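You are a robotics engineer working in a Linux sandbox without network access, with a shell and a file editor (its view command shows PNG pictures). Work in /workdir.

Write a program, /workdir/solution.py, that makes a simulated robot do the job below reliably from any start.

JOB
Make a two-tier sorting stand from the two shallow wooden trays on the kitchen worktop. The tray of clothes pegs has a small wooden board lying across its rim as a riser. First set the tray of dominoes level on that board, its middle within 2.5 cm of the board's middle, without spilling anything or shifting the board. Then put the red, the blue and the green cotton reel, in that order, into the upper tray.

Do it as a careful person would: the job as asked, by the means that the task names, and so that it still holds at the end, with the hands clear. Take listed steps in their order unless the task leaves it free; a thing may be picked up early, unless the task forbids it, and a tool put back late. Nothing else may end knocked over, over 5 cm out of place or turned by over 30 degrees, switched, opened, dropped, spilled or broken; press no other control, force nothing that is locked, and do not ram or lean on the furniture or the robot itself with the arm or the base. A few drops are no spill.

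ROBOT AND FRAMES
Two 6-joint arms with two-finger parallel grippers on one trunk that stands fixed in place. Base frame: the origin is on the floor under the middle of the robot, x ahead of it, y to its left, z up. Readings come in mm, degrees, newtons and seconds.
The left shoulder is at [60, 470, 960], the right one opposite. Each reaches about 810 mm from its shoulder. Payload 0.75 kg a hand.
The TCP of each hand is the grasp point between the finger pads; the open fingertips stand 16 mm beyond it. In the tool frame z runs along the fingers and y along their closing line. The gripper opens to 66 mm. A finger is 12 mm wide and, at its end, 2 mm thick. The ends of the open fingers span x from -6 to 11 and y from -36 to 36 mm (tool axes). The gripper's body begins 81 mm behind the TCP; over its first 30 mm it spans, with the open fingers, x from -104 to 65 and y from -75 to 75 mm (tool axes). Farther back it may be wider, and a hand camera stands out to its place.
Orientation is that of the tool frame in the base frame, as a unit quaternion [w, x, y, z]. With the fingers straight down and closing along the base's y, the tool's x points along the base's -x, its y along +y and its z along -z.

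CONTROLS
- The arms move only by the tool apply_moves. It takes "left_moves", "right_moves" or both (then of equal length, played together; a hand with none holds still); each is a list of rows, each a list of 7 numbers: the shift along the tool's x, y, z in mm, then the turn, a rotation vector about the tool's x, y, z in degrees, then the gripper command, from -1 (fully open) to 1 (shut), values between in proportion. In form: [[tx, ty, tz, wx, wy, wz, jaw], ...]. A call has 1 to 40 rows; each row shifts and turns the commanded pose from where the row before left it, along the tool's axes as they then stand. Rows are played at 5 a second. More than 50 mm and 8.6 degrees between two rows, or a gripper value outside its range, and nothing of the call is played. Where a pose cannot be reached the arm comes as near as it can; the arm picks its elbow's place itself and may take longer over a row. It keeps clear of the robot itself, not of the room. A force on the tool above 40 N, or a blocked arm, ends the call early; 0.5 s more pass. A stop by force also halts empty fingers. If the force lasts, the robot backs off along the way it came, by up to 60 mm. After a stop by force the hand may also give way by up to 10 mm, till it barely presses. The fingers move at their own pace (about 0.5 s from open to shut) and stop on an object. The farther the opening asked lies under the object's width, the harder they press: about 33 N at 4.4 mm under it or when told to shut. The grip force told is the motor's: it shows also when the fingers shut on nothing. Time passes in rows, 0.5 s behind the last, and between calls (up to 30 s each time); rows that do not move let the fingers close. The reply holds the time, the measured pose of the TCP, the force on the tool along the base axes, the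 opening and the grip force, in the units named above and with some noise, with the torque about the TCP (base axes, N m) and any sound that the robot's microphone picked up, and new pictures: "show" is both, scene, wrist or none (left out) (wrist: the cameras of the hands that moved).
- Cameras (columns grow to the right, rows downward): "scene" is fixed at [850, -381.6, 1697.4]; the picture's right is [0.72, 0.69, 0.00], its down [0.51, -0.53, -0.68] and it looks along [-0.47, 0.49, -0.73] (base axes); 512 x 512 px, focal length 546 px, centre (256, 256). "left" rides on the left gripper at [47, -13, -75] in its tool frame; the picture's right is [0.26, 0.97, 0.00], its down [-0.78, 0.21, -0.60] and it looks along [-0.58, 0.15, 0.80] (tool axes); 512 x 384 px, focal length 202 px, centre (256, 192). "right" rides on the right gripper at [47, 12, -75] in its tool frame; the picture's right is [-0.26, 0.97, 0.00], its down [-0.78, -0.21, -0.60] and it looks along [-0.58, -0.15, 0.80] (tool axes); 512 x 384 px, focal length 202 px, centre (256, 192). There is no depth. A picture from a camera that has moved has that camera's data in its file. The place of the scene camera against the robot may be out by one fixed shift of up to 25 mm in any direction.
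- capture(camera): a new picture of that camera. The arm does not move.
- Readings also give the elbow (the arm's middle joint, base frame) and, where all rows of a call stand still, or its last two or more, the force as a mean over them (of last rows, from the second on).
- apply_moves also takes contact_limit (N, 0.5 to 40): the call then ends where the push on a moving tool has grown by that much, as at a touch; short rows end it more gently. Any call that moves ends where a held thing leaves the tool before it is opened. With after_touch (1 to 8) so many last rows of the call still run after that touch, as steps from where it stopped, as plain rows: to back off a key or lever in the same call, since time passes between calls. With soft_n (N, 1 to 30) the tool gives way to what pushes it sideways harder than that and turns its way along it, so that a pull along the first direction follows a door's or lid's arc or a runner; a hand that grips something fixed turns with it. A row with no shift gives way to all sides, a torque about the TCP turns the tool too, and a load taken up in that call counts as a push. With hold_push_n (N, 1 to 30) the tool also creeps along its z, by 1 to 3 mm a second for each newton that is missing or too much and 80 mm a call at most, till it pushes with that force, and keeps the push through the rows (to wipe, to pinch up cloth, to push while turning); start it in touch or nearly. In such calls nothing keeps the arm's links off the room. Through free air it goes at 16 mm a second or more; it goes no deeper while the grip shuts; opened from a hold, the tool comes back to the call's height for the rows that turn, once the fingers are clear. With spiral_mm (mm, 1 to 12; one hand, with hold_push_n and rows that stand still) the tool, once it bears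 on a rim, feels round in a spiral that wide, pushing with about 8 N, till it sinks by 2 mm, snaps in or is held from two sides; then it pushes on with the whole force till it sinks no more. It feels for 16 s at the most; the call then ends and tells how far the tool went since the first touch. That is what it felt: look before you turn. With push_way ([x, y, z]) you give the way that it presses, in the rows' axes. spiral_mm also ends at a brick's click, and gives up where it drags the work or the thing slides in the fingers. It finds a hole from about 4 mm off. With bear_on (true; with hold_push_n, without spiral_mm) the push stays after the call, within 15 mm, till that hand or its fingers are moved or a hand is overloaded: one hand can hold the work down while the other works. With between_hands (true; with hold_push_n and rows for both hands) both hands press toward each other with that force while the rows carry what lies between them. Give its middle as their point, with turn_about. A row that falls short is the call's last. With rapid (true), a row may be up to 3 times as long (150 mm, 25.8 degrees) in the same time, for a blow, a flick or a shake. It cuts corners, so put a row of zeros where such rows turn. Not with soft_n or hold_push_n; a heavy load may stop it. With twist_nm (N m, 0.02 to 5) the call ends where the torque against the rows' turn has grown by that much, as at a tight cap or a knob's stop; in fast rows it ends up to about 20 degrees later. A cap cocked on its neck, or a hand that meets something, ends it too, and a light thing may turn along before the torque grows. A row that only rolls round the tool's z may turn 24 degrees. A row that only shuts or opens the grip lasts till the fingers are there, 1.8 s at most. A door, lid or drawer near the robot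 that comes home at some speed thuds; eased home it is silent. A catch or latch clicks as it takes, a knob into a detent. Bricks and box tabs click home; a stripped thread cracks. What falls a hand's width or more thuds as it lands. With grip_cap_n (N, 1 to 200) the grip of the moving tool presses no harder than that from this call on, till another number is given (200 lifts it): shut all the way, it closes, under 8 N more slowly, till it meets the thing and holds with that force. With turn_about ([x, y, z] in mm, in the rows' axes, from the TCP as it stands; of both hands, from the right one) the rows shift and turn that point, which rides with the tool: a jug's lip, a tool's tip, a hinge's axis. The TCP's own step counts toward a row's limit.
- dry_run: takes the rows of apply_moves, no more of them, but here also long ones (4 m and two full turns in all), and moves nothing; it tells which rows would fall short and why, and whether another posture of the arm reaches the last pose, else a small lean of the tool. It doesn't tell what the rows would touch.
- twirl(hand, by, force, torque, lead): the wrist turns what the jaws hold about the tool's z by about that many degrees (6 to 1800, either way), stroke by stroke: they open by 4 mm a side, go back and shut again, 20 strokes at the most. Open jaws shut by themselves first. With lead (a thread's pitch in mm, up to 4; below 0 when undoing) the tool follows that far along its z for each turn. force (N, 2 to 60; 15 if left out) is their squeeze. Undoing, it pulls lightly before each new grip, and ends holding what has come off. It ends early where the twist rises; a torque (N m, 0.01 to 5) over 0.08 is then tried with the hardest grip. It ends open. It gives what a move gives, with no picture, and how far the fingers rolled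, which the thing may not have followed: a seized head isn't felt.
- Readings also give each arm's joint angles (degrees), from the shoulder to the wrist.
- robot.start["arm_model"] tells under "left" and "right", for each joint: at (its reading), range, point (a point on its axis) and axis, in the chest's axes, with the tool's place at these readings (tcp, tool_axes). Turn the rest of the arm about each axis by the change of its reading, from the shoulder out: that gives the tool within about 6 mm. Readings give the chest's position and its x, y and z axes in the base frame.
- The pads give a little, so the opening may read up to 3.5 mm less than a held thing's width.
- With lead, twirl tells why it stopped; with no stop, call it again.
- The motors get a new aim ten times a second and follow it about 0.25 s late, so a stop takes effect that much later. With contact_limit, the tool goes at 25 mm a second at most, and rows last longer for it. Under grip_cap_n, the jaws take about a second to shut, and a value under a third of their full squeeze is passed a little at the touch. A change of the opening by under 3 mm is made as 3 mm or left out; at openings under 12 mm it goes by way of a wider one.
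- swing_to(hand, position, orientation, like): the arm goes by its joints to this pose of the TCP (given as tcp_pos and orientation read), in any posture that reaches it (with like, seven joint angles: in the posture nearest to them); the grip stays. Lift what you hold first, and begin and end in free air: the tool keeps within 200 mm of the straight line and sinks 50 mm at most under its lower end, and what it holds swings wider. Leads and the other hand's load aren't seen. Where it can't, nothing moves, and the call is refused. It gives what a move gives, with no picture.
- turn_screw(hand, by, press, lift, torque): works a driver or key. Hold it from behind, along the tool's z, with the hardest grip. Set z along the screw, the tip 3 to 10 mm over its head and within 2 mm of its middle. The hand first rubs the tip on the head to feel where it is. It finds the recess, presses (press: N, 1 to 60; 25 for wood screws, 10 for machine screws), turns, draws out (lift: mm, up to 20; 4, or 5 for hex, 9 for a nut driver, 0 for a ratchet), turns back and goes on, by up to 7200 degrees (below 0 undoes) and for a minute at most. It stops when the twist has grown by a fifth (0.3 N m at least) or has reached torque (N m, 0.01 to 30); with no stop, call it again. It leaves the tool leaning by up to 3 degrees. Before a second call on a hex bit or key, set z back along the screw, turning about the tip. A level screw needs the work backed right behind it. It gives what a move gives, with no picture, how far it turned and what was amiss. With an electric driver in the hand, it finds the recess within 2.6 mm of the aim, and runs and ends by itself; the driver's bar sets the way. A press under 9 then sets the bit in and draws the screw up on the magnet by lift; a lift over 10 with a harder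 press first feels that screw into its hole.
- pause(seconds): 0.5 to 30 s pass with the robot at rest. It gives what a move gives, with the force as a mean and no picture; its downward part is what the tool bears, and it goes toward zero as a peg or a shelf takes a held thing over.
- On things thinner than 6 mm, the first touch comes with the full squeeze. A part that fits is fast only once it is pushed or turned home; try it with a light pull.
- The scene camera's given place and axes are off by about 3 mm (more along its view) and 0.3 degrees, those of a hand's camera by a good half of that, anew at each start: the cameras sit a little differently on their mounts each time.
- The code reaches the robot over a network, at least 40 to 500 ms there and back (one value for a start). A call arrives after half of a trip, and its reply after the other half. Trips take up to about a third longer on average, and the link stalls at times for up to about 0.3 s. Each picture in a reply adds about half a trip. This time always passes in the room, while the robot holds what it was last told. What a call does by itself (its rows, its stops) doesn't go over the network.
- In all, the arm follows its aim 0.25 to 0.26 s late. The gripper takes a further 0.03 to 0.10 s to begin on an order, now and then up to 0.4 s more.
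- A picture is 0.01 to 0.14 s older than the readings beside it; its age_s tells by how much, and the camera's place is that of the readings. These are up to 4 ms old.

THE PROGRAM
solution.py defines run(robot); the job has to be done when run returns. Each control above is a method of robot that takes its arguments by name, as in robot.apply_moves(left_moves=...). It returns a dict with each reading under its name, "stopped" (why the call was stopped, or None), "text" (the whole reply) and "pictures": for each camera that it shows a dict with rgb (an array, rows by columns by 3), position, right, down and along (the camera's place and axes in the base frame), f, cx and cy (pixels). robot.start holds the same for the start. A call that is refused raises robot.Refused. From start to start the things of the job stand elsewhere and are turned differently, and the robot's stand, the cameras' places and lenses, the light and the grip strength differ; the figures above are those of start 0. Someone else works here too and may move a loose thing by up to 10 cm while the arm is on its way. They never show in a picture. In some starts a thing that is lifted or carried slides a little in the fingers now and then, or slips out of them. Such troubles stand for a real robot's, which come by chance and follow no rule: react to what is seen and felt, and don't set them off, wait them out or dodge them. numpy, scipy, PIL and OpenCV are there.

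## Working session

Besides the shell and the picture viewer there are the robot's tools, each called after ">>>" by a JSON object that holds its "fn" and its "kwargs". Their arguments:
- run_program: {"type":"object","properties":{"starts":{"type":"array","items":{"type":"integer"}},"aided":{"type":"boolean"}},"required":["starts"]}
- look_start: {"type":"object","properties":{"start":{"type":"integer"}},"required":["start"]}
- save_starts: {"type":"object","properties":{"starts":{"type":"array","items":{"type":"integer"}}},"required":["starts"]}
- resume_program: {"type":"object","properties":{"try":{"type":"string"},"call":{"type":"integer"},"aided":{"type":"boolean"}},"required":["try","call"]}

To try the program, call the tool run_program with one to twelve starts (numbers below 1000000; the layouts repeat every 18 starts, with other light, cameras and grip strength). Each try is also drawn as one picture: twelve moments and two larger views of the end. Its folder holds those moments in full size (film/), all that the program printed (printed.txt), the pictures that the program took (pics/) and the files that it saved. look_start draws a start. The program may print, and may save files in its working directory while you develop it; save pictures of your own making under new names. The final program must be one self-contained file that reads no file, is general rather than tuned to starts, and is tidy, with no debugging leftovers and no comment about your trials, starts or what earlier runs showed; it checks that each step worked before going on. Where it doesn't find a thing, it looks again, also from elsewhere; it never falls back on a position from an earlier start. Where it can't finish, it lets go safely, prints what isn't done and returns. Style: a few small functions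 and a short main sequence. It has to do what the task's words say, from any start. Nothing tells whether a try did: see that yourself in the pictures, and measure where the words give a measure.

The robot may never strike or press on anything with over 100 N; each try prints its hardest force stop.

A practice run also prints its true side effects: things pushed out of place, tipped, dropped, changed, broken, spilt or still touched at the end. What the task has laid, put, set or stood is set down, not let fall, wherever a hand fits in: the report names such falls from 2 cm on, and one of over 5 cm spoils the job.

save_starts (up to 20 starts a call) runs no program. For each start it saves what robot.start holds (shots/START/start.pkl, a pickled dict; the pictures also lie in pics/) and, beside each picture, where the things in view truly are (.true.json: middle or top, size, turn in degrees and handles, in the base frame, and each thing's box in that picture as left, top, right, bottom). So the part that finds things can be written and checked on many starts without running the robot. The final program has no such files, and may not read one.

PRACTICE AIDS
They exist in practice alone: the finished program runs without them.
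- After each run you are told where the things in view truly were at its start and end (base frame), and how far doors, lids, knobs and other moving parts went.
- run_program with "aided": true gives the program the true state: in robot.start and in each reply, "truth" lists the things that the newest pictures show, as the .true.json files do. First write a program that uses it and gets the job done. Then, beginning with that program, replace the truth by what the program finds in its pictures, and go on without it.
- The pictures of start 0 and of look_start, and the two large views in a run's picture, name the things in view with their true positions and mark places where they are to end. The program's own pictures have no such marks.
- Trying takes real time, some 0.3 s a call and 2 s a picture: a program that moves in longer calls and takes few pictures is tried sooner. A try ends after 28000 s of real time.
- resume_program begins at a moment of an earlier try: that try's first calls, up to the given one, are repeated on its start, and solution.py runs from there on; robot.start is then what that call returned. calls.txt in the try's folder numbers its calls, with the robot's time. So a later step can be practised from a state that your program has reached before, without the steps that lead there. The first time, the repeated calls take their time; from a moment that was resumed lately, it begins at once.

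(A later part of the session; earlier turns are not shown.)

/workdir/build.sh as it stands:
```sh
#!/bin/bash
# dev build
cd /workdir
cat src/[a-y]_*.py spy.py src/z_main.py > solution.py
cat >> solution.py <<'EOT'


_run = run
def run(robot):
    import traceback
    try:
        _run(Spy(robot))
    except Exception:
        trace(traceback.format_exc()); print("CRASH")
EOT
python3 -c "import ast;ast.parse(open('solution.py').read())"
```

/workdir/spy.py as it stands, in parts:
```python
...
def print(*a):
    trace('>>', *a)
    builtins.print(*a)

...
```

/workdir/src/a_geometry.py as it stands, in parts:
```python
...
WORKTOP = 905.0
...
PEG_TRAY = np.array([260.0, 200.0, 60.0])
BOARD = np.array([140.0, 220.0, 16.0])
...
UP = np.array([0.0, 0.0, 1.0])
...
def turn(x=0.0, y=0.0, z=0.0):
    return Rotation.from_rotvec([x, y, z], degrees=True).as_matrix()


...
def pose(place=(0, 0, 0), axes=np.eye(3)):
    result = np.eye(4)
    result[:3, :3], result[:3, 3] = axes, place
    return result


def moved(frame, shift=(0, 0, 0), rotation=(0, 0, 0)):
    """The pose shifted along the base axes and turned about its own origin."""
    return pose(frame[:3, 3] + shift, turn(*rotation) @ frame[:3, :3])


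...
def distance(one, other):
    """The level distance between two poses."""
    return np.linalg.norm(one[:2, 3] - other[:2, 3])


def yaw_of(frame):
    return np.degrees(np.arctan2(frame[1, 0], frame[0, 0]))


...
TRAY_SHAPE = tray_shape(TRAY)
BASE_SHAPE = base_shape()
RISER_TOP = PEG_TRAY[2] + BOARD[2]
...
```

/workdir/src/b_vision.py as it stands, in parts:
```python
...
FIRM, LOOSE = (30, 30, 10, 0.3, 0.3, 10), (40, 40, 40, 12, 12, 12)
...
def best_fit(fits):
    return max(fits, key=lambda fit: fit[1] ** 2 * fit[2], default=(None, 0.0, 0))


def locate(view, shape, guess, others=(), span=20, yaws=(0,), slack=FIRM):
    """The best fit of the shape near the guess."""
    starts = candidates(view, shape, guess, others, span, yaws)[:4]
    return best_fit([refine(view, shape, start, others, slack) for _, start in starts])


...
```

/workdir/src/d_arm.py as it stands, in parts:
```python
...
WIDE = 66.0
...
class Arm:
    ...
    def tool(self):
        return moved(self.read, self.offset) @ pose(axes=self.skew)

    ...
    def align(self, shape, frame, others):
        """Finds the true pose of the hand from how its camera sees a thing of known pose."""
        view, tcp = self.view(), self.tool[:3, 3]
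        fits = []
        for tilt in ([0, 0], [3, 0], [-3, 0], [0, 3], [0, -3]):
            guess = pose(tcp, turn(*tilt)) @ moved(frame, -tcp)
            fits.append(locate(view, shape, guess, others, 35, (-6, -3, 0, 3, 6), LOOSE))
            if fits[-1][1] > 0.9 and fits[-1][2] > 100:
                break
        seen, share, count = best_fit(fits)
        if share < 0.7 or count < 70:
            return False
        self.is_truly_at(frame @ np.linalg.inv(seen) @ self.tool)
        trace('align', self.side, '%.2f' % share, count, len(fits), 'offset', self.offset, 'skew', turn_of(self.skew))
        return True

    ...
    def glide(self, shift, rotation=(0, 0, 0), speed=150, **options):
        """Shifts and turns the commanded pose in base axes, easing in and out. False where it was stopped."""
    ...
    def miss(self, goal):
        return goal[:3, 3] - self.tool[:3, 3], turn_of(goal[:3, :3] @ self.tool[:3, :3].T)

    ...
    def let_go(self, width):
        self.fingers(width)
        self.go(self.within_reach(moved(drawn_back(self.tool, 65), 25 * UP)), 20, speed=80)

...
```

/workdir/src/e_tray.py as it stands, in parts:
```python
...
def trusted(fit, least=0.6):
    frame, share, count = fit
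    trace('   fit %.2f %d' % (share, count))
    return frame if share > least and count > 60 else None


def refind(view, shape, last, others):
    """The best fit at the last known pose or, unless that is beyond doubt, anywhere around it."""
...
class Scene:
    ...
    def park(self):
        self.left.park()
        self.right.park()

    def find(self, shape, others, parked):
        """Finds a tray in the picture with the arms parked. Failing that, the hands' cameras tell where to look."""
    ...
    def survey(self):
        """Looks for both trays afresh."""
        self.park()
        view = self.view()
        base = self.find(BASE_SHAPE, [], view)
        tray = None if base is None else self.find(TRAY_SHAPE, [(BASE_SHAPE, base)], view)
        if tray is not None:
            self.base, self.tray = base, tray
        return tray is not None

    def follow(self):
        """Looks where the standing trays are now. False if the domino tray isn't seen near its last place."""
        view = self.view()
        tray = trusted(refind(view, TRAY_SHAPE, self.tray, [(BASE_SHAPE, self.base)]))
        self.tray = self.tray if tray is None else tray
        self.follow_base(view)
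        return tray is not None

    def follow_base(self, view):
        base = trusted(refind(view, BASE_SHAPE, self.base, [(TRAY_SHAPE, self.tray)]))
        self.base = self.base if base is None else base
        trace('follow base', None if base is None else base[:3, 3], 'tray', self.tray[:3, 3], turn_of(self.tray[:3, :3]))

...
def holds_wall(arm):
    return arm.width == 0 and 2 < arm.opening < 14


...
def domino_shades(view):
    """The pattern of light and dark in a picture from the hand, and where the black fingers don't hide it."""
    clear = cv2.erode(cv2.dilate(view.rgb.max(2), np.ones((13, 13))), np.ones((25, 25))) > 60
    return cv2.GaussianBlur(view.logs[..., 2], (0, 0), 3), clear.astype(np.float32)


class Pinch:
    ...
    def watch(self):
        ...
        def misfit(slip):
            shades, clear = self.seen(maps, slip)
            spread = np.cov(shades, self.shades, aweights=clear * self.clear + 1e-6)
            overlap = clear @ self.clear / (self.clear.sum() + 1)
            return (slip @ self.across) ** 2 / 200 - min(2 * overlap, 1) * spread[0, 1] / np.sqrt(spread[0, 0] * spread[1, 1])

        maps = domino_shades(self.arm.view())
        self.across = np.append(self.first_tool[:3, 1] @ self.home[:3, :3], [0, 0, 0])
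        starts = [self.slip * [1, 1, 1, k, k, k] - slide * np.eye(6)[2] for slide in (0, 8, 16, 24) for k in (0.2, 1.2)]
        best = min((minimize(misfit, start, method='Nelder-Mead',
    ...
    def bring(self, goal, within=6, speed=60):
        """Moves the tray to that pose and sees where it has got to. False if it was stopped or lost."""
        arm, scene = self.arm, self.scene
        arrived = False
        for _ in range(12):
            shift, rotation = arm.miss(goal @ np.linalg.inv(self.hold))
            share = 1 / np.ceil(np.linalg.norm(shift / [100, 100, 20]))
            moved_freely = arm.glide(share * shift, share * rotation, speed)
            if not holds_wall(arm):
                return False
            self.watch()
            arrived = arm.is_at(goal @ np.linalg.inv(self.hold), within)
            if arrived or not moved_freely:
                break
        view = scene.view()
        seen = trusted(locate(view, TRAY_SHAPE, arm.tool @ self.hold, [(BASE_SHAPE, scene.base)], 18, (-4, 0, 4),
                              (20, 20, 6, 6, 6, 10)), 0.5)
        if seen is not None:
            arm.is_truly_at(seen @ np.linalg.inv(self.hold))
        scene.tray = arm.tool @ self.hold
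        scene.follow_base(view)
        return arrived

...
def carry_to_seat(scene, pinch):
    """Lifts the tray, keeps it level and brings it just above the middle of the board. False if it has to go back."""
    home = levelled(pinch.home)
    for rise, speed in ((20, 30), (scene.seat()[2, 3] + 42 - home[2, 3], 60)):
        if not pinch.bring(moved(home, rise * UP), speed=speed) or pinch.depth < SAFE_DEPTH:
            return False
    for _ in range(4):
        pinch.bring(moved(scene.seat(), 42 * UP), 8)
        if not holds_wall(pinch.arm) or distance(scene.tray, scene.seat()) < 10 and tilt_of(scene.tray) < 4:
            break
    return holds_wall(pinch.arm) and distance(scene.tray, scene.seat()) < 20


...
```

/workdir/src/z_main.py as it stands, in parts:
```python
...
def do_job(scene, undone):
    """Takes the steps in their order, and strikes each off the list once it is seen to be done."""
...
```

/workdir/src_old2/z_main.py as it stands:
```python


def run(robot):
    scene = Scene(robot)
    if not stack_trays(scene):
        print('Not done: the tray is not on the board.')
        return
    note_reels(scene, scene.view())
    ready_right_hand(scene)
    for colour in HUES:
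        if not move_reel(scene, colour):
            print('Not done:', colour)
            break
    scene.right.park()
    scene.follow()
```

```bash
cd /workdir; cat src/f_place.py src/z_main.py; cat rep.py; cat mk_exp.py
```

```text
# ---------------------------------------------------------------- room for the hand

REEL_SHAPE = (slab([28, 28, REEL_HEIGHT], -REEL_HEIGHT / 2), None)
ABOVE_MIDDLE = 10 * UP


def is_standing(reel):
    return abs(reel[2, 2]) > 0.7


def opening_for(reel):
    return 48.0 if is_standing(reel) else 56.0


def hand_points(width):
    """Points on the outside of the right hand, in tool axes: fingers, rail, front bracket and camera."""
    fingers = [[x, side * (width / 2 + y), z]
               for z, front, back, thick in ((16, -6, 11, 3), (0, -9, 13, 8), (-18, -13, 16, 14), (-36, -17, 20, 20),
                                             (-55, -22, 25, 26))
               for x in (front, back) for y in (0, thick) for side in (-1, 1)]
    return np.vstack([fingers, grid([-35, 0, 35], range(-75, 76, 15), [-81, -111]),
                      grid([-60, -85, -110], [-33, 0, 33], [-95, -130]), grid([40, 53], [0, 12, 25], [-70]),
                      grid([65], [0, 12, 25], [-80])])


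def clearance(grip, hand, boxes):
    """The least distance between the points of the hand and the (box, pose) pairs, on its way in along its fingers."""
    points = carry(grip, np.vstack([hand - [0, 0, back] for back in (0, 12, 25, 45, 70)]))
    least = np.inf
    for box, frame in boxes:
        local = (points - frame[:3, 3]) @ frame[:3, :3]
        outside = np.maximum(box[0] - local, local - box[1])
        least = min(least, (np.linalg.norm(np.maximum(outside, 0), axis=1) + np.minimum(outside.max(1), 0)).min())
    return least


def obstacles(scene, colour):
    """The solid parts of the stand, other than its floors, and the other reels."""
    bodies = [(BASE_SHAPE, scene.base), (TRAY_SHAPE, scene.tray)]
    bodies += [(REEL_SHAPE, reel) for name, reel in scene.reels.items() if name != colour]
    return [(box, frame) for (boxes, _), frame in bodies for box in boxes if box[1][2] - box[0][2] > FLOOR]


def hover_over(grip):
    return drawn_back(moved(grip, 50 * UP), 15)


def best_grip(scene, colour, points, lean, reel=None):
    """The grip at one of these points with most room round the hand, and that room. It is square to a lying reel."""
    arm, boxes, hand = scene.right, obstacles(scene, colour), hand_points(opening_for(scene.reels[colour]))
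    options = []
    for point, swerve in itertools.product(points, range(-30, 61, 10)):
        grip = pose(point, leaning(arm.heading_to(point) + swerve, lean))
        askew = 0 if reel is None else abs(reel[:3, 2] @ grip[:3, 1])
        if max(arm.stretch(grip), arm.stretch(drawn_back(grip, 75))) < 0 and not 0.3 < askew < 0.95:
            room = min(clearance(grip, hand, boxes), 14)
            strain = max(arm.stretch(hover_over(grip)) + 15, 0)
            far = np.linalg.norm(arm.from_shoulder(point))
            options.append((room - 0.02 * abs(swerve) + 0.02 * far - 0.1 * strain, room, grip))
    return max(options, key=lambda option: option[0], default=(0, -np.inf, None))[1:]


def tray_spots(scene, colour):
    """Free places for the TCP with the reel set down on the dominoes, in the part of the tray that the board bears."""
    height = FLOOR + DOMINO + REEL_RESTS[0 if is_standing(scene.reels[colour]) else 1][2, 3]
    spots = carry(scene.tray, grid(range(-54, 37, 18), range(-54, 55, 18), [height])) + ABOVE_MIDDLE
    return [spot for spot in spots
            if all(distance(pose(spot), reel) > 45 for name, reel in scene.reels.items() if name != colour)]


def leans_for(arm, point):
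    """Leans of the hand, the first of them the least with which it comfortably reaches the point."""
    reaching = [lean for lean in range(25, 41, 5) if arm.stretch(pose(point, leaning(arm.heading_to(point), lean))) < 0]
    return sorted(range(15, 46, 5), key=lambda lean: abs(lean - min(reaching, default=40) - 1))


def plan_grip(scene, colour):
    """A grip on the reel whose lean also serves for setting it into the tray, or None if there is none."""
    reel, best = scene.reels[colour], (-8, None)
    for lean in leans_for(scene.right, scene.tray[:3, 3] + 45 * UP):
        room, grip = best_grip(scene, colour, [reel[:3, 3] + ABOVE_MIDDLE], lean, reel)
        if room > best[0]:
            room = min(room, best_grip(scene, colour, tray_spots(scene, colour), lean)[0])
        if room > best[0]:
            best = room, grip
        if best[0] >= 12:
            break
    trace('plan', colour, '%.0f' % best[0])
    return best[1]


# ---------------------------------------------------------------- the reels

def is_in_tray(scene, reel):
    place = carry(np.linalg.inv(scene.tray), reel[:3, 3])
    return bool(np.all(abs(place[:2]) < TRAY[:2] / 2 - WALL - 8) and 0 < place[2] < TRAY[2])


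def reel_in_tray(scene, view, colour):
    reel, score = spot_reel(view, colour, scene.tray[:3, 3] + (FLOOR + DOMINO) * UP, 108)
    trace('in tray?', colour, None if reel is None else reel[:3, 3] - scene.tray[:3, 3], '%.2f' % score)
    return (reel, score) if score > 0 and is_in_tray(scene, reel) else (None, 0.0)


def reel_on_worktop(scene, view, colour):
    reel, score = spot_reel(view, colour, scene.base[:3, 3] + [30, -220, 0], 270)
    trace('on worktop?', colour, None if reel is None else reel[:3, 3], '%.2f' % score)
    return (reel, score) if score > 0 and distance(reel, scene.base) > PEG_TRAY[1] / 2 else (None, 0.0)


def views_of_reels(scene, with_scene_camera):
    """Pictures to look for reels in: from the scene camera, and then from the right hand at several places."""
    arm = scene.right
    if with_scene_camera:
        arm.park()
        yield scene.view()
    arm.width = WIDE
    for shift in ([0, -200, 0], [-50, -330, 0], [120, -260, 0], [0, 0, RISER_TOP + 30]):
        point = scene.base[:3, 3] + shift
        arm.travel(arm.lookout(point, arm.heading_to(point), (20, 30, 40)), 20)
        yield arm.view()


def find_reel(scene, colour, with_scene_camera):
    """Looks for the reel on the worktop and in the tray till it is sure of it, and keeps the best sighting."""
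    best = None, 0.12
    for view in views_of_reels(scene, with_scene_camera):
        best = max(best, reel_on_worktop(scene, view, colour), reel_in_tray(scene, view, colour), key=lambda seen: seen[1])
        if best[1] > SURE:
            break
    if best[0] is not None:
        scene.reels[colour] = best[0]
    return best[0] is not None


def note_reels(scene, view):
    """Takes note of the reels that this picture shows on the worktop, where they are new or have been moved."""
    for colour in HUES:
        last = scene.reels.get(colour)
        if last is None or not is_in_tray(scene, last):
            reel, score = reel_on_worktop(scene, view, colour)
            if score > LIKELY and last is None or score > SURE and distance(reel, last) > 25:
                scene.reels[colour] = reel


def correct_grip(scene, colour, grip):
    """The grip put right by a look from the hand, or None if the reel is gone from there or another is in the way."""
    view, last = scene.right.view(), scene.reels[colour]
    reel, score = spot_reel(view, colour, np.array([*last[:2, 3], scene.base[2, 3]]), 130)
    trace('close', colour, None if reel is None else (reel - last)[:3, 3], '%.2f' % score, '' if reel is None or is_standing(reel) else 'lying')
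    if score < LIKELY:
        del scene.reels[colour]
        return None
    if distance(reel, last) > 25 or abs(reel[:3, 2] @ last[:3, 2]) < 0.9:
        scene.reels[colour] = reel
        return None
    note_reels(scene, view)
    return moved(grip, (reel - last)[:3, 3])


def take_reel(scene, colour):
    """Closes in on the reel by sight and grips it."""
    arm, planned = scene.right, plan_grip(scene, colour)
    arm.width = opening = opening_for(scene.reels[colour])
    if planned is None or not arm.travel(drawn_back(planned, 75), 8):
        del scene.reels[colour]
        return False
    for back, speed in ((38, 60), (0, 40)):
        grip = correct_grip(scene, colour, planned)
        if grip is None or not arm.go(drawn_back(grip, back), 3, speed=speed):
            break
    else:
        arm.fingers(0)
        if holds_reel(arm):
            return True
    arm.let_go(opening)
    return False


def holds_reel(arm):
    return arm.width == 0 and 18 < arm.opening < 42


def domino_support(view, points):
    """For each point, level with the dominoes' faces, the share of a reel's foot that they would bear there."""
    foot = np.vstack([radius * circle(12) for radius in (6, 11, 14)]) @ np.eye(2, 3)
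    pixels = view.project(points[:, None] + foot)
    light = sample(cv2.morphologyEx(view.rgb[..., 2], cv2.MORPH_CLOSE, np.ones((13, 13))), pixels)
    low, high = np.percentile(light, [5, 95])
    return (np.clip((light - low) / (high - low + 1) * 3 - 1, 0, 1) * view.inside(pixels)).mean(1)


def lower_reel(scene, colour, put, hold):
    """Sets the held reel down from its hover over that place, on a domino near by and allowing for any slide."""
    arm, boxes, hand = scene.right, obstacles(scene, colour), hand_points(opening_for(scene.reels[colour]))
    view, shifts = arm.view(), grid(range(-18, 19, 3), range(-18, 19, 3), [0])
    support = domino_support(view, [*put[:2, 3], scene.tray[2, 3] + FLOOR + DOMINO] + shifts)
    cramp = [max(14 - clearance(moved(put, shift), hand, boxes), 0) + max(arm.stretch(moved(put, shift)) + 15, 0) / 2
             for shift in shifts]
    shift = shifts[np.argmax(support - 0.0004 * (shifts ** 2).sum(1) - 0.03 * np.array(cramp))]
    trace('domino', shift, '%.2f' % support[np.all(shifts == shift, 1)][0], 'cramp %.0f' % np.array(cramp)[np.all(shifts == shift, 1)][0])
    put = moved(put, shift + reel_slide(view, colour, arm.tool @ hold) * UP)
    arm.land(moved(put, -2 * UP), 35)


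def put_reel(scene, colour):
    """Sets the held reel into the upper tray or, if the hand can't get there, back where it was."""
    arm, reel, taken = scene.right, scene.reels[colour], scene.right.tool
    hold = np.linalg.inv(taken) @ pose(taken[:3, 3] - ABOVE_MIDDLE, reel[:3, :3])
    scene.follow()
    _, put = best_grip(scene, colour, tray_spots(scene, colour), 180 - tilt_of(taken))
    trace('put', None if put is None else put[:3, 3] - scene.tray[:3, 3])
    arrived = put is not None and any(arm.travel(hover_over(put), 8) for _ in range(3) if holds_reel(arm))
    if arrived and holds_reel(arm):
        lower_reel(scene, colour, put, hold)
    elif holds_reel(arm):
        arm.travel(moved(taken, 25 * UP))
        arm.land(taken, 25)
    was_held, scene.reels[colour] = holds_reel(arm), arm.tool @ hold
    arm.let_go(opening_for(reel))
    seen, score = reel_in_tray(scene, arm.view(), colour)
    if score > LIKELY:
        scene.reels[colour] = seen
    elif not find_reel(scene, colour, True) and not was_held:
        del scene.reels[colour]


def move_reel(scene, colour):
    for attempt in range(8):
        if colour in scene.reels or find_reel(scene, colour, attempt % 3 != 2):
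            if is_in_tray(scene, scene.reels[colour]):
                return True
            if take_reel(scene, colour):
                put_reel(scene, colour)
    return False


def ready_right_hand(scene):
    """Finds the true pose of the right hand from a look at the upper tray."""
    arm, middle = scene.right, scene.tray[:3, 3] + 30 * UP
    arm.offset = scene.left.offset
    return any(arm.travel(arm.lookout(middle, arm.heading_to(middle) + swerve), 15)
               and arm.align(TRAY_SHAPE, scene.tray, [(BASE_SHAPE, scene.base)]) for swerve in (0, 20, -20))


# ---------------------------------------------------------------- the job

def do_job(scene, undone):
    """Takes the steps in their order, and strikes each off the list once it is seen to be done."""
    if not stack_trays(scene, 14):
        return
    undone.pop(0)
    note_reels(scene, scene.view())
    ready_right_hand(scene)
    for colour in HUES:
        if not move_reel(scene, colour):
            return
        undone.pop(0)
    scene.park()
    if not stack_trays(scene, 20):
        undone.append('the domino tray no longer stands on the middle of the board')


def run(robot):
    scene = Scene(robot)
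    undone = ['the domino tray is not on the board'] + [f'the {colour} reel is not in the upper tray' for colour in HUES]
    do_job(scene, undone)
    scene.park()
    print('Not done: ' + '; '.join(undone) if undone else 'Done.')
"""Per-run digest from the aided truth."""
import sys,pickle,glob,re,numpy as np
for d in sorted(glob.glob('runs/%s_start*'%sys.argv[1]),key=lambda d:int(d.split('start')[1])):
    log=pickle.load(open(d+'/log.pkl','rb')); tr=open(d+'/trace.txt').read()
    first={};last={};notes=[];up=None;prev=None;maxtilt=0;rel=[]
    for n,name,kw,r in log:
        for t in r.get('truth') or []:
            if t['name']!='cotton reel': first.setdefault(t['name'],t); last[t['name']]=t
        if 'domino box' in last: maxtilt=max(maxtilt,last['domino box']['tilt'])
        if r.get('stopped'): notes.append('#%d %s'%(n,r['stopped'][17:62]))
        if 'right_opening' in r:
            if up is None and 'right_moves' not in kw and name=='apply_moves' and r['right_tcp_pos'][1]>-450 and 'domino box' in last and last['domino box']['centre'][2]>1000: up=np.array(last['domino box']['centre'])
            reels=[t for t in r.get('truth') or [] if t['name']=='cotton reel']
            if reels and prev is not None and prev[0]>10 and r['right_finger_force']<3: rel.append('%d'%(prev[1]-1013))
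            if reels: prev=(r['right_finger_force'],min(reels,key=lambda t:np.linalg.norm(np.array(t['centre'])-r['right_tcp_pos']))['centre'][2])
    s='%s L%d'%(d.split('start')[1],int(d.split('start')[1])%18)
    if 'domino box' in last:
        b0,b1,t1=(np.array(x['centre']) for x in (first['bare bread board'],last['bare bread board'],last['domino box']))
        s+=' off %s board %s nudged %s maxtilt %d release %s'%((t1-b1)[:2].astype(int),(b1-b0)[:2].astype(int),None if up is None else (t1-up)[:2].astype(int),maxtilt,','.join(rel))
    dep=re.findall(r'watch (\S+).*depth (\S+)',tr)
    s+=' depth %s corr>%s'%('/'.join(x[1] for x in dep),min([x[0] for x in dep],default='-'))
    s+=' slide %s'%','.join(x.split()[-1].split('.')[0] for x in re.findall(r'slide \w+ \S+ \[(.*)\]',tr))
    s+=' plans %d'%len(re.findall(r'^plan',tr,re.M))+' '+' '.join(re.findall(r'^>> (.*)',tr,re.M))
    print(s,notes or '')
import sys,glob
src=''.join(open(f).read() for f in sorted(glob.glob('src/[a-y]_*.py')))+open('spy.py').read()
open('solution.py','w').write(src+'\n'+open(sys.argv[1]).read())
```

```bash
cd /workdir; cp -r src src_old3
python3 - <<'E'
import json,glob,numpy as np
mx=[]
for d in sorted(glob.glob('shots/*')):
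    f=glob.glob(d+'/pics/*scene*.true.json')
    if not f: continue
    t=json.load(open(f[0]))
    things=t if isinstance(t,list) else t.get('things',t)
    by={}
    for x in things: by.setdefault(x['name'],x)
    if not mx: print([ (x['name']) for x in things])
    names=[n for n in by if 'peg' in n and 'box' in n]
    b=by['bare bread board']; p=by[names[0]]
    mx.append([*(np.array(b['centre'])-p['centre']), (b['yaw']-p['yaw'])%180])
mx=np.array(mx); print(len(mx), mx.min(0), mx.max(0))
E
cat runs/014_start113/printed.txt | head -30; grep -n "" runs/014_start113/trace.txt | sed -n 1,90p | cut -c1-220
```

```text
['domino box', 'bare bread board', 'cotton reel', 'cotton reel', 'cotton reel', 'clothes peg', 'clothes peg', 'clothes peg', 'clothes peg', 'clothes peg', 'clothes peg', 'peg box', 'clothes peg', 'clothes peg', '0-4 domino', 'clothes peg']
Not done: the domino tray is not on the board; the red reel is not in the upper tray; the blue reel is not in the upper tray; the green reel is not in the upper tray
1: #1 2s l [ 266  566 1165] z [ -1   0 -57] F [9 4 5] op 66.0 0  TRAY [336 312 935] yaw 0 tilt 0
2: #2 4s r [ 265 -566 1166] z [ -1   0 -57] F [11 -4 10] op 66.0 0  [ 388 -351  924] [ 462 -220  924] [ 400 -268  924]
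3: #3 capture scene 
4:   fit 0.89 340
5:   fit 0.86 302
6:placed 394.44302398232367
7: #4 17s l [ 217  363 1137] z [ 10   0 -56] F [-1  3  3] op 48.0 0  TRAY [336 312 935] yaw 0 tilt 0
8: #5 capture scene 
9:   fit 0.87 306
10:   fit 0.89 340
11:follow base [379.8 -70.2 907.7] tray [345.6 322.7 905.5] [-0.   0.1  0.1]
12: #6 capture left 
13:align left 0.97 251 1 offset [12.6 14.   1.5] skew [-1.2  1.4  2.4]
14: #7 20s l [ 303  402 1113] z [ 25  -1 -52] F [ 7 -5  8] op 48.0 0  TRAY [336 312 935] yaw 0 tilt 0
15: #8 22s l [ 298  406 1008] z [ 26  -1 -51] F [ 6 -3  5] op 48.0 0  TRAY [336 312 935] yaw 0 tilt 0
16: #9 capture scene 
17:   fit 0.85 300
18:   fit 0.89 340
19:follow base [379.8 -70.2 907.8] tray [345.6 322.6 905.5] [-0.1  0.1  0.1]
20: #10 26s l [324 406 954] z [ 27  -1 -51] F [-1 -2  8] op 48.0 0  TRAY [336 312 935] yaw 0 tilt 0
21: #11 capture scene 
22:   fit 0.88 286
23:   fit 0.88 336
24:follow base [379.7 -70.2 907.8] tray [345.5 322.6 905.5] [-0.1  0.1  0.1]
25: #12 29s l [324 407 953] z [ 26  -1 -51] F [-1 -2  5] op 12.9 0  TRAY [336 312 935] yaw 0 tilt 0
26: #13 30s l [324 406 946] z [ 26  -1 -51] F [-3  3  4] op 12.9 0  TRAY [336 312 935] yaw 0 tilt 0
27: #14 31s l [326 404 939] z [ 26  -1 -51] F [-1  1  8] op 12.9 0  TRAY [336 312 935] yaw 0 tilt 0
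28: #15 33s l [325 404 935] z [ 26  -1 -51] F [-2 -1  8] op 12.9 0  TRAY [336 312 935] yaw 0 tilt 0
29: #16 34s l [325 405 935] z [ 26  -1 -51] F [-2  2  6] op 6.6 25  TRAY [336 311 935] yaw 0 tilt 0
30: #17 capture scene 
31:   fit 0.90 290
32:   fit 0.91 344
33:follow base [379.7 -70.2 907.8] tray [345.5 322.1 905.5] [-0.1  0.2  0.1]
34: #18 capture left 
35: #19 38s l [320 407 939] z [ 24  -7 -52] F [  6  -3 -16] op 7.8 25  TRAY [331 310 940] yaw 1 tilt 1
36: #20 40s l [325 405 953] z [ 26  -8 -51] F [  4   0 -14] op 7.8 25  TRAY [337 309 956] yaw 1 tilt 3
37: #21 capture left 
38:watch 0.99 [-0.5 -0.3  0.1  6.2 -1.5  1.7] depth 29
39: #22 capture scene 
40:   fit 0.88 284
41:   fit 0.90 341
42:follow base [379.7 -70.2 907.8] tray [347.5 319.  927.1] [-2.3 -1.5  1.7]
43: #23 45s l [ 332  405 1056] z [ 26  -7 -51] F [-1  2  0] op 0.0 20 STOP stopped in row 8 (left hand): the held thing left the tool; the comman TRAY [341 328 935] yaw 3 tilt 0
44: #24 47s l [ 332  405 1056] z [ 26  -8 -51] F [ 2 -1  3] op 30.0 0  TRAY [341 328 935] yaw 3 tilt 0
45: #25 49s l [ 309  413 1133] z [ 25  -7 -51] F [ 3  0 -7] op 30.0 0  TRAY [341 328 935] yaw 3 tilt 0
46: #26 51s l [ 260  564 1167] z [  0   0 -57] F [ -7  -4 -11] op 30.0 0  TRAY [341 328 935] yaw 3 tilt 0
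47: #27 capture scene 
48:   fit 0.65 219
49:   fit 0.89 340
50:follow base [379.7 -70.3 907.8] tray [363.1 315.9 927.1] [-2.3 -1.5  1.9]
51:placed 386.48086425565475
52: #28 54s l [ 228  346 1154] z [ 11   0 -56] F [-2  4 -2] op 48.0 0  TRAY [341 328 935] yaw 3 tilt 0
53: #29 capture scene 
54:   fit 0.63 213
55:   fit 0.90 341
56:follow base [379.6 -70.2 907.7] tray [363.1 316.1 927. ] [-2.2 -1.5  1.9]
57: #30 capture left 
58:align left 0.98 267 4 offset [18.7  3.9 18.3] skew [ 1.2 -0.3  2.9]
59: #31 58s l [ 310  405 1115] z [ 23   2 -52] F [ 8 -4  8] op 48.0 0  TRAY [341 328 935] yaw 3 tilt 0
60: #32 60s l [ 307  408 1011] z [ 24   2 -52] F [ 4 -3  6] op 48.0 0  TRAY [341 328 935] yaw 3 tilt 0
61: #33 capture scene 
62:   fit 0.61 202
63:   fit 0.89 340
64:follow base [379.6 -70.2 907.7] tray [362.6 316.1 926.9] [-2.2 -1.5  2. ]
65: #34 65s l [332 408 958] z [ 25   2 -52] F [-1 -1  7] op 48.0 0  TRAY [341 328 935] yaw 3 tilt 0
66: #35 capture scene 
67:   fit 0.64 204
68:   fit 0.90 342
69:follow base [379.6 -70.2 907.7] tray [363.4 316.2 926.9] [-2.2 -1.5  1.8]
70: #36 68s l [332 409 956] z [ 24   2 -52] F [-4  1  4] op 12.9 0  TRAY [342 319 935] yaw 3 tilt 0
71: #37 69s l [333 409 951] z [ 24   2 -52] F [-2  4  4] op 13.2 1  TRAY [342 319 935] yaw 3 tilt 0
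72: #38 70s l [334 408 944] z [ 24   2 -52] F [0 4 9] op 13.5 1  TRAY [342 319 935] yaw 3 tilt 0
73: #39 72s l [334 408 939] z [ 24   2 -52] F [0 1 9] op 13.5 2  TRAY [342 318 935] yaw 3 tilt 0
74: #40 73s l [334 408 939] z [ 24   2 -52] F [-2  4  8] op 6.9 25  TRAY [342 315 935] yaw 2 tilt 0
75: #41 capture scene 
76:   fit 0.62 199
77:   fit 0.90 341
78:follow base [379.6 -70.2 907.7] tray [363.2 303.9 926.7] [-2.1 -1.4  1.9]
79: #42 capture left 
80: #43 77s l [329 406 946] z [ 21  -3 -53] F [  4  -3 -16] op 7.5 26  TRAY [337 311 939] yaw 3 tilt 2
81: #44 79s l [334 408 962] z [ 23  -3 -52] F [  6  -4 -17] op 7.8 25  TRAY [345 312 954] yaw 5 tilt 3
82: #45 capture left 
83:watch 0.95 [ 0.6 -0.2 -5.4  5.3 -2.6  2.2] depth 20
84: #46 capture scene 
85:   fit 0.79 204
86:   fit 0.89 340
87:follow base [379.5 -70.2 907.7] tray [363.5 304.1 945.3] [ 0.3 -1.4  5.5]
88: #47 84s l [ 346  406 1044] z [ 23  -6 -52] F [1 2 1] op 0.0 17 STOP stopped in row 7 (left hand): the held thing left the tool; the comman TRAY [353 324 935] yaw 4 tilt 0
89: #48 86s l [ 346  406 1044] z [ 23  -6 -52] F [ 1 -1  3] op 30.0 0  TRAY [353 324 935] yaw 4 tilt 0
90: #49 88s l [ 325  409 1122] z [ 22  -6 -53] F [ 4  0 -8] op 30.0 0  TRAY [353 324 935] yaw 4 tilt 0Traceback (most recent call last):
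  File "<stdin>", line 12, in <module>
IndexError: list index out of range
```

```bash
cd /workdir; sed -n 90,200p runs/014_start113/trace.txt | cut -c1-200 | grep -v "^   fit\|capture" | head -60
python3 - <<'E'
import json,glob,numpy as np
mx=[]
for d in sorted(glob.glob('shots/*')):
    f=glob.glob(d+'/pics/*scene*.true.json')
    if not f: continue
    t=json.load(open(f[0]))
    things=t if isinstance(t,list) else t.get('things',t)
    by={}
    for x in things: by.setdefault(x['name'],x)
    if 'peg box' not in by or 'bare bread board' not in by: print(d,'missing',[n for n in by]); continue
    b=by['bare bread board']; p=by['peg box']
    mx.append([*(np.array(b['centre'])-p['centre']), (b['yaw']-p['yaw'])%180])
mx=np.array(mx); print(len(mx), mx.min(0), mx.max(0))
E
```

```text
 #49 88s l [ 325  409 1122] z [ 22  -6 -53] F [ 4  0 -8] op 30.0 0  TRAY [353 324 935] yaw 4 tilt 0
 #50 90s l [ 260  564 1167] z [  0   0 -57] F [ -8  -4 -11] op 30.0 0  TRAY [353 324 935] yaw 4 tilt 0
follow base [379.6 -70.2 907.6] tray [380.2 303.9 945.3] [ 0.3 -1.4  3.8]
placed 374.1804584453394
 #52 93s l [ 244  345 1150] z [ 10  -2 -56] F [-2  2  2] op 48.0 0  TRAY [353 324 935] yaw 4 tilt 0
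follow base [379.5 -70.2 907.6] tray [380.2 304.1 945.3] [ 0.4 -1.4  3.9]
align left 0.99 267 2 offset [ 23.9 -16.4  37.9] skew [-1.2 -0.2  3. ]
 #55 97s l [ 320  411 1112] z [ 23   1 -52] F [ 9 -4  8] op 48.0 0  TRAY [353 324 935] yaw 4 tilt 0
 #56 99s l [ 316  415 1012] z [ 24   0 -52] F [ 8 -3  5] op 48.0 0  TRAY [353 324 935] yaw 4 tilt 0
follow base [379.5 -70.2 907.6] tray [380.2 304.2 945.3] [ 0.4 -1.4  3.9]
 #58 104s l [340 416 958] z [ 25   0 -51] F [-1 -2  7] op 48.0 0  TRAY [353 324 935] yaw 4 tilt 0
 #59 105s l [340 417 951] z [ 24   1 -52] F [-9  1 -4] op 48.0 0  TRAY [353 324 935] yaw 4 tilt 0
 #60 106s l [342 417 955] z [ 24   1 -52] F [-9  3 -4] op 48.0 0  TRAY [353 324 935] yaw 4 tilt 0
follow base [379.5 -70.2 907.6] tray [380.1 304.2 945.2] [ 0.4 -1.3  3.9]
 #62 109s l [342 416 955] z [ 24   1 -52] F [-8  1 -4] op 12.9 0  TRAY [353 324 935] yaw 4 tilt 0
 #63 110s l [344 416 952] z [ 24   0 -52] F [-1 -1  7] op 12.9 0  TRAY [353 324 935] yaw 4 tilt 0
 #64 112s l [342 417 942] z [ 24   0 -52] F [-1  1  7] op 12.9 0  TRAY [353 324 935] yaw 4 tilt 0
 #65 113s l [341 416 938] z [ 24   1 -52] F [-1  1  8] op 12.9 0  TRAY [353 324 935] yaw 4 tilt 0
 #66 115s l [341 416 938] z [ 24   1 -52] F [-7  4  5] op 6.6 25  TRAY [353 323 935] yaw 4 tilt 0
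follow base [379.5 -70.2 907.6] tray [380.1 303.1 945.2] [ 0.5 -1.3  3.8]
 #69 120s l [336 418 940] z [ 21  -6 -53] F [  4  -2 -18] op 7.8 25  TRAY [348 321 939] yaw 5 tilt 1
 #70 121s l [342 417 956] z [ 23  -7 -52] F [  5  -1 -17] op 7.8 25  TRAY [356 321 957] yaw 6 tilt 3
watch 0.99 [ 1.3 -0.1 -0.6  5.5 -2.3  1. ] depth 29
follow base [379.5 -70.2 907.6] tray [381.2 303.7 967.2] [-0.2 -1.7  5.7]
 #73 126s l [ 348  418 1014] z [ 22  -8 -52] F [  3  -3 -15] op 7.8 24  TRAY [ 359  321 1016] yaw 4 tilt 3
watch 0.99 [ 1.3 -0.  -0.7  5.5 -2.2  0.9] depth 29
follow base [379.5 -70.2 907.6] tray [ 383.6  304.  1024.9] [0.1 0.2 4.8]
 #76 135s l [ 354   46 1016] z [ 23  -9 -52] F [ -9  19 -12] op 7.8 25  TRAY [ 362  -46 1016] yaw 0 tilt 3
watch 0.97 [ 1.2 -0.2 -0.7  5.7 -2.   1. ] depth 29
follow base [379.3 -70.2 907.6] tray [ 383.5  -57.2 1023.7] [-5.4 -0.2  1.8]
 #79 138s l [ 353   30 1028] z [ 23  -5 -52] F [-10  20 -13] op 7.8 25  TRAY [ 358  -62 1021] yaw -1 tilt 5
watch 0.96 [ 0.9 -0.2 -0.6  5.8 -2.3  1.1] depth 29
follow base [379.4 -70.2 907.7] tray [ 378.   -69.5 1026.4] [-1.7  0.9  0.2]
 #82 142s l [ 356   28 1023] z [ 24  -4 -52] F [-1  5 -1] op 7.2 25  TRAY [ 360  -63 1018] yaw -2 tilt 4
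 #83 144s l [ 356   28 1012] z [ 24  -4 -52] F [  5 -10  14] op 6.9 26  TRAY [ 361  -62 1011] yaw -2 tilt 0
 #84 145s l [ 357   28 1011] z [ 24  -4 -52] F [ 5 -9 20] op 6.9 25  TRAY [ 361  -62 1011] yaw -2 tilt 0
 #85 147s l [ 357   28 1011] z [ 24  -5 -52] F [ 3 -2 22] op 6.9 25  TRAY [ 361  -63 1011] yaw -2 tilt 0
 #86 148s l [ 357   28 1011] z [ 24  -5 -52] F [ 2  0 27] op 6.9 25  TRAY [ 361  -63 1011] yaw -2 tilt 0
 #87 151s l [ 355   28 1004] z [ 23  -1 -52] F [-4 18 19] op 6.9 25  TRAY [ 360  -62 1011] yaw -2 tilt 0
 #88 153s l [ 355   28 1004] z [ 24  -1 -52] F [ 0 -1  3] op 6.9 24 STOP stopped in row 4 (left hand): the force on the tool passed its limit a TRAY [ 360  -63 1011] yaw -2 tilt 0
 #89 155s l [ 356   27 1004] z [ 24  -2 -52] F [-5  8  9] op 6.9 25  TRAY [ 361  -64 1011] yaw -3 tilt 0
 #90 157s l [ 356   27 1004] z [ 24  -2 -52] F [-8 11 18] op 6.9 25  TRAY [ 361  -64 1011] yaw -3 tilt 0
 #91 159s l [ 357   26 1004] z [ 24  -2 -52] F [-14  23  24] op 6.9 25  TRAY [ 361  -64 1011] yaw -3 tilt 0
 #92 161s l [ 361   28 1004] z [ 25  -2 -52] F [-9 18 29] op 28.5 0  TRAY [ 363  -72 1011] yaw -3 tilt 0
 #93 163s l [ 325   38 1015] z [ 21   4 -53] F [ 2 -2 -8] op 30.0 0  TRAY [ 346  -60 1011] yaw 6 tilt 0
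 #94 165s l [ 328   37 1091] z [ 25  -2 -52] F [ 0  0 -7] op 29.7 0  TRAY [ 346  -60 1011] yaw 6 tilt 0
 #95 168s l [ 265  567 1165] z [ -1   0 -57] F [10  5  8] op 29.7 0  TRAY [ 346  -60 1011] yaw 6 tilt 0
follow base [379.4 -70.6 907.7] tray [355.9 -49.2 983.8] [-0.   0.1  6. ]
placed 31.773882725668408
 #97 174s l [ 153  -12 1132] z [ 31   3 -48] F [  2  25 -14] op 47.7 0  TRAY [ 346  -60 1011] yaw 6 tilt 0
follow base [379.4 -70.6 907.7] tray [355.9 -49.3 983.8] [-0.1  0.1  6. ]
follow base [379.4 -70.6 907.8] tray [355.9 -49.3 983.9] [-0.1  0.1  6. ]
placed 31.68751061195325
follow base [379.4 -70.6 907.8] tray [355.9 -49.4 984. ] [-0.1  0.2  6.1]
follow base [379.4 -70.6 907.9] tray [355.9 -49.4 984.1] [-0.1  0.2  6.1]
placed 31.655041102654454
follow base [379.4 -70.6 907.9] tray [355.9 -49.5 984.1] [-0.1  0.2  6.1]
shots/10 missing ['domino box', 'bare bread board', 'cotton reel', '1-6 domino', '0-6 domino', '3-3 domino', '0-0 domino', '4-6 domino', '2-3 domino', '1-2 domino', '3-5 domino', '0-2 domino', '5-6 domino', '2-5 domino']
shots/115 missing ['domino box', 'bare bread board', 'cotton reel', 'clothes peg', '1-4 domino', '0-4 domino', '2-5 domino', '4-4 domino', '1-2 domino']
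shots/135 missing ['domino box', 'bare bread board', 'cotton reel', '0-4 domino', '1-4 domino', 'clothes peg', '0-2 domino', '2-5 domino', '1-2 domino']
shots/14 missing ['domino box', 'bare bread board', 'cotton reel', '1-6 domino', '0-6 domino', '3-3 domino', '0-0 domino', '4-6 domino', '2-3 domino', '1-2 domino', '3-5 domino', '0-2 domino', '5-6 domino', '2-5 domino']
shots/18 missing ['domino box', 'bare bread board', 'cotton reel', 'clothes peg', '0-4 domino', '0-2 domino', '1-4 domino']
shots/25 missing ['domino box', 'bare bread board', 'cotton reel', '1-4 domino', '0-4 domino', '2-5 domino', 'clothes peg', '1-2 domino', '4-4 domino', '0-2 domino', '2-3 domino']
shots/52 missing ['domino box', 'bare bread board', 'cotton reel', '0-4 domino', '1-4 domino', 'clothes peg', '0-2 domino', '2-5 domino', '1-2 domino', '2-3 domino']
shots/6 missing ['domino box', 'bare bread board', 'cotton reel', 'clothes peg', '0-4 domino', '1-4 domino', '2-5 domino', '0-2 domino', '4-4 domino']
shots/7 missing ['domino box', 'bare bread board', 'cotton reel', '0-4 domino', '1-4 domino', 'clothes peg', '2-5 domino', '0-2 domino', '1-2 domino']
69 [ 0.  0. 38.  0.] [ 0.  0. 38.  0.]
```

```bash
cd /workdir; awk '/#96/,0' runs/014_start113/trace.txt | cut -c1-220 | head -60; ls runs/014_start113 runs/014_start113/pics | head -80; tail -15 runs/014_start113/calls.txt
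```

```text
 #96 capture scene 
   fit 0.83 263
   fit 0.92 206
follow base [379.4 -70.6 907.7] tray [355.9 -49.2 983.8] [-0.   0.1  6. ]
placed 31.773882725668408
 #97 174s l [ 153  -12 1132] z [ 31   3 -48] F [  2  25 -14] op 47.7 0  TRAY [ 346  -60 1011] yaw 6 tilt 0
 #98 capture scene 
   fit 0.83 263
   fit 0.92 205
follow base [379.4 -70.6 907.7] tray [355.9 -49.3 983.8] [-0.1  0.1  6. ]
 #99 capture left 
 #100 capture scene 
   fit 0.85 268
   fit 0.91 204
follow base [379.4 -70.6 907.8] tray [355.9 -49.3 983.9] [-0.1  0.1  6. ]
placed 31.68751061195325
 #101 capture scene 
   fit 0.83 262
   fit 0.91 204
follow base [379.4 -70.6 907.8] tray [355.9 -49.4 984. ] [-0.1  0.2  6.1]
 #102 capture left 
 #103 capture scene 
   fit 0.83 264
   fit 0.93 208
follow base [379.4 -70.6 907.9] tray [355.9 -49.4 984.1] [-0.1  0.2  6.1]
placed 31.655041102654454
 #104 capture scene 
   fit 0.83 262
   fit 0.93 207
follow base [379.4 -70.6 907.9] tray [355.9 -49.5 984.1] [-0.1  0.2  6.1]
 #105 capture left 
 #106 capture scene 
   fit 0.83 263
   fit 0.91 203
follow base [379.4 -70.6 907.9] tray [355.9 -49.5 984.2] [-0.1  0.3  6.1]
placed 31.60037056572151
 #107 capture scene 
   fit 0.83 263
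   fit 0.92 205
follow base [379.4 -70.6 908. ] tray [355.9 -49.5 984.2] [-0.2  0.3  6.1]
 #108 capture left 
 #109 capture scene 
   fit 0.82 260
   fit 0.91 204
follow base [379.4 -70.6 908. ] tray [355.9 -49.6 984.3] [-0.2  0.3  6.1]
placed 31.5695179931525
 #110 capture scene 
   fit 0.84 265
   fit 0.94 209
follow base [379.4 -70.6 908.1] tray [355.9 -49.6 984.3] [-0.2  0.3  6.1]
 #111 capture left 
 #112 193s l [ 264  567 1165] z [ -2   0 -57] F [10  4 10] op 47.7 0  TRAY [ 346  -60 1011] yaw 6 tilt 0
>> Not done: the domino tray is not on the board; the red reel is not in the upper tray; the blue reel is not in the upper tray; the green reel is not in the upper tray
runs/014_start113:
calls.txt
film
film.png
log.pkl
pics
printed.txt
solution.py
trace.txt

runs/014_start113/pics:
000_left.json
000_left.png
000_right.json
000_right.png
000_scene.json
000_scene.png
003_scene.json
003_scene.png
006_scene.json
006_scene.png
007_left.json
007_left.png
010_scene.json
010_scene.png
012_scene.json
012_scene.png
019_scene.json
019_scene.png
020_left.json
020_left.png
024_left.json
024_left.png
025_scene.json
025_scene.png
031_scene.json
031_scene.png
033_scene.json
033_scene.png
034_left.json
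034_left.png
038_scene.json
038_scene.png
040_scene.json
040_scene.png
047_scene.json
047_scene.png
048_left.json
048_left.png
052_left.json
052_left.png
053_scene.json
053_scene.png
059_scene.json
059_scene.png
061_scene.json
061_scene.png
062_left.json
062_left.png
066_scene.json
066_scene.png
071_scene.json
071_scene.png
078_scene.json
078_scene.png
079_left.json
079_left.png
082_left.json
082_left.png
084_scene.json
084_scene.png
086_left.json
086_left.png
087_scene.json
087_scene.png
090_left.json
090_left.png
091_scene.json
091_scene.png
093_left.json
98 174.0 s capture
99 175.1 s capture
100 176.2 s capture
101 177.4 s capture
102 178.6 s capture
103 179.7 s capture
104 180.8 s capture
105 181.9 s capture
106 182.9 s capture
107 184.1 s capture
108 185.3 s capture
109 186.4 s capture
110 187.5 s capture
111 188.6 s capture
112 192.6 s swing_to
```

```bash
cd /workdir; python3 - <<'E'
import re
p='src/e_tray.py'; s=open(p).read()
def rep(a,b):
    global s
    assert s.count(a)==1,(s.count(a),a)
    s=s.replace(a,b)
rep('''        base = self.find(BASE_SHAPE, [], view)
        tray = None if base is None else self.find(TRAY_SHAPE, [(BASE_SHAPE, base)], view)
        if tray is not None:
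            self.base, self.tray = base, tray
        return tray is not None

    def follow(self):
        """Looks where the standing trays are now. False if the domino tray isn't seen near its last place."""
        view = self.view()
        tray = trusted(refind(view, TRAY_SHAPE, self.tray, [(BASE_SHAPE, self.base)]))
        self.tray = self.tray if tray is None else tray
        self.follow_base(view)
        return tray is not None
''','''        base = self.find(BASE_SHAPE, [], view)
        tray = None if base is None else self.find(TRAY_SHAPE, [(BASE_SHAPE, base)], view)
        if tray is not None:
            self.base, self.tray = base, tray
        return tray is not None

    def follow(self):
        """Looks where the standing trays are now. False if the domino tray isn't seen near its last place."""
        view = self.view()
        for height in (RISER_TOP, 0) if distance(self.tray, self.base) < BOARD[1] * 0.8 else (0,):
            standing = pose([*self.tray[:2, 3], self.base[2, 3] + height], turn(z=yaw_of(self.tray)))
            tray = trusted(refind(view, TRAY_SHAPE, standing, [(BASE_SHAPE, self.base)]))
            if tray is not None:
                self.tray = tray
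                break
        self.follow_base(view)
        return tray is not None
''')
rep('''            return (slip @ self.across) ** 2 / 200 - min(2 * overlap, 1) * spread[0, 1] / np.sqrt(spread[0, 0] * spread[1, 1])

        maps = domino_shades(self.arm.view())
        self.across = np.append(self.first_tool[:3, 1] @ self.home[:3, :3], [0, 0, 0])
''','''            likeness = min(2 * overlap, 1) * spread[0, 1] / np.sqrt(spread[0, 0] * spread[1, 1] + 1e-12)
            return (slip[:3] @ across_wall) ** 2 / 200 - likeness

        maps, across_wall = domino_shades(self.arm.view()), self.first_tool[:3, 1] @ self.home[:3, :3]
''')
rep('''        arrived = False
        for _ in range(12):
            shift, rotation = arm.miss(goal @ np.linalg.inv(self.hold))
            share = 1 / np.ceil(np.linalg.norm(shift / [100, 100, 20]))
            moved_freely = arm.glide(share * shift, share * rotation, speed)
            if not holds_wall(arm):
                return False
''','''        for _ in range(4):
            moved_freely = arm.glide(*arm.miss(goal @ np.linalg.inv(self.hold)), speed)
            scene.tray = arm.tool @ self.hold
            if not holds_wall(arm):
                return False
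''')
open(p,'w').write(s)

p='src/d_arm.py'; s=open(p).read()
rep('''        for tilt in ([0, 0], [3, 0], [-3, 0], [0, 3], [0, -3]):
            guess = pose(tcp, turn(*tilt)) @ moved(frame, -tcp)
            fits.append(locate(view, shape, guess, others, 35, (-6, -3, 0, 3, 6), LOOSE))
''','''        for span, tilt in itertools.product((35, 75), ([0, 0], [3, 0], [-3, 0], [0, 3], [0, -3])):
            guess = pose(tcp, turn(*tilt)) @ moved(frame, -tcp)
            fits.append(locate(view, shape, guess, others, span, (-6, -3, 0, 3, 6), LOOSE))
''')
open(p,'w').write(s)

p='src/z_main.py'; s=open(p).read()
rep('''def run(robot):''','''def stand_down(scene):
    """Sets down whatever a hand still holds, and takes both hands clear."""
    for arm in (scene.left, scene.right):
        if arm.width == 0:
            arm.glide((WORKTOP - arm.tool[2, 3]) * UP, speed=25, contact_limit=15)
            arm.let_go(WIDE)
        arm.park()


def run(robot):''')
rep('''    do_job(scene, undone)
    scene.park()
''','''    try:
        do_job(scene, undone)
    except robot.Refused as refusal:
        print('The robot refused a move:', refusal)
    stand_down(scene)
''')
open(p,'w').write(s)
E
./build.sh; grep -n "def follow" -A16 src/e_tray.py | head -40
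```

```text
62:    def follow(self):
63-        """Looks where the standing trays are now. False if the domino tray isn't seen near its last place."""
64-        view = self.view()
65-        for height in (RISER_TOP, 0) if distance(self.tray, self.base) < BOARD[1] * 0.8 else (0,):
66-            standing = pose([*self.tray[:2, 3], self.base[2, 3] + height], turn(z=yaw_of(self.tray)))
67-            tray = trusted(refind(view, TRAY_SHAPE, standing, [(BASE_SHAPE, self.base)]))
68-            if tray is not None:
69-                self.tray = tray
70-                break
71-        self.follow_base(view)
72-        return tray is not None
73-
74:    def follow_base(self, view):
75-        base = trusted(refind(view, BASE_SHAPE, self.base, [(TRAY_SHAPE, self.tray)]))
76-        self.base = self.base if base is None else base
77-        trace('follow base', None if base is None else base[:3, 3], 'tray', self.tray[:3, 3], turn_of(self.tray[:3, :3]))
78-
79-    def seat(self):
80-        """Where the domino tray is to stand: in the middle of the board and square to it."""
81-        quarters = round((yaw_of(self.tray) - yaw_of(self.base)) / 90)
82-        return pose(self.base[:3, 3] + RISER_TOP * UP, turn(z=yaw_of(self.base) + 90 * quarters))
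83-
84-    def is_up(self):
85-        return self.tray[2, 3] > self.base[2, 3] + RISER_TOP / 2
86-
87-    def is_stacked(self, within):
88-        return self.is_up() and distance(self.tray, self.seat()) < within and tilt_of(self.tray) < 3
89-
90-
```

```bash
cd /workdir; python3 - <<'E'
p='src/e_tray.py'; s=open(p).read()
def rep(a,b):
    global s
    assert s.count(a)==1,(s.count(a),a)
    s=s.replace(a,b)
rep('''        view = self.view()
        for height in (RISER_TOP, 0) if distance(self.tray, self.base) < BOARD[1] * 0.8 else (0,):
            standing = pose([*self.tray[:2, 3], self.base[2, 3] + height], turn(z=yaw_of(self.tray)))
            tray = trusted(refind(view, TRAY_SHAPE, standing, [(BASE_SHAPE, self.base)]))
            if tray is not None:
                self.tray = tray
                break
        self.follow_base(view)
''','''        view, apart = self.view(), distance(self.tray, self.base)
        heights = [RISER_TOP] * int(apart < PEG_TRAY[1]) + [0] * int(apart > BOARD[0] / 2)
        guesses = [pose([*self.tray[:2, 3], self.base[2, 3] + height], turn(z=yaw_of(self.tray))) for height in heights]
        tray = trusted(best_fit(refind(view, TRAY_SHAPE, guess, [(BASE_SHAPE, self.base)]) for guess in guesses))
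        self.tray = self.tray if tray is None else tray
        self.follow_base(view)
''')
open(p,'w').write(s)
E
./build.sh
```

```text
(no output)
```

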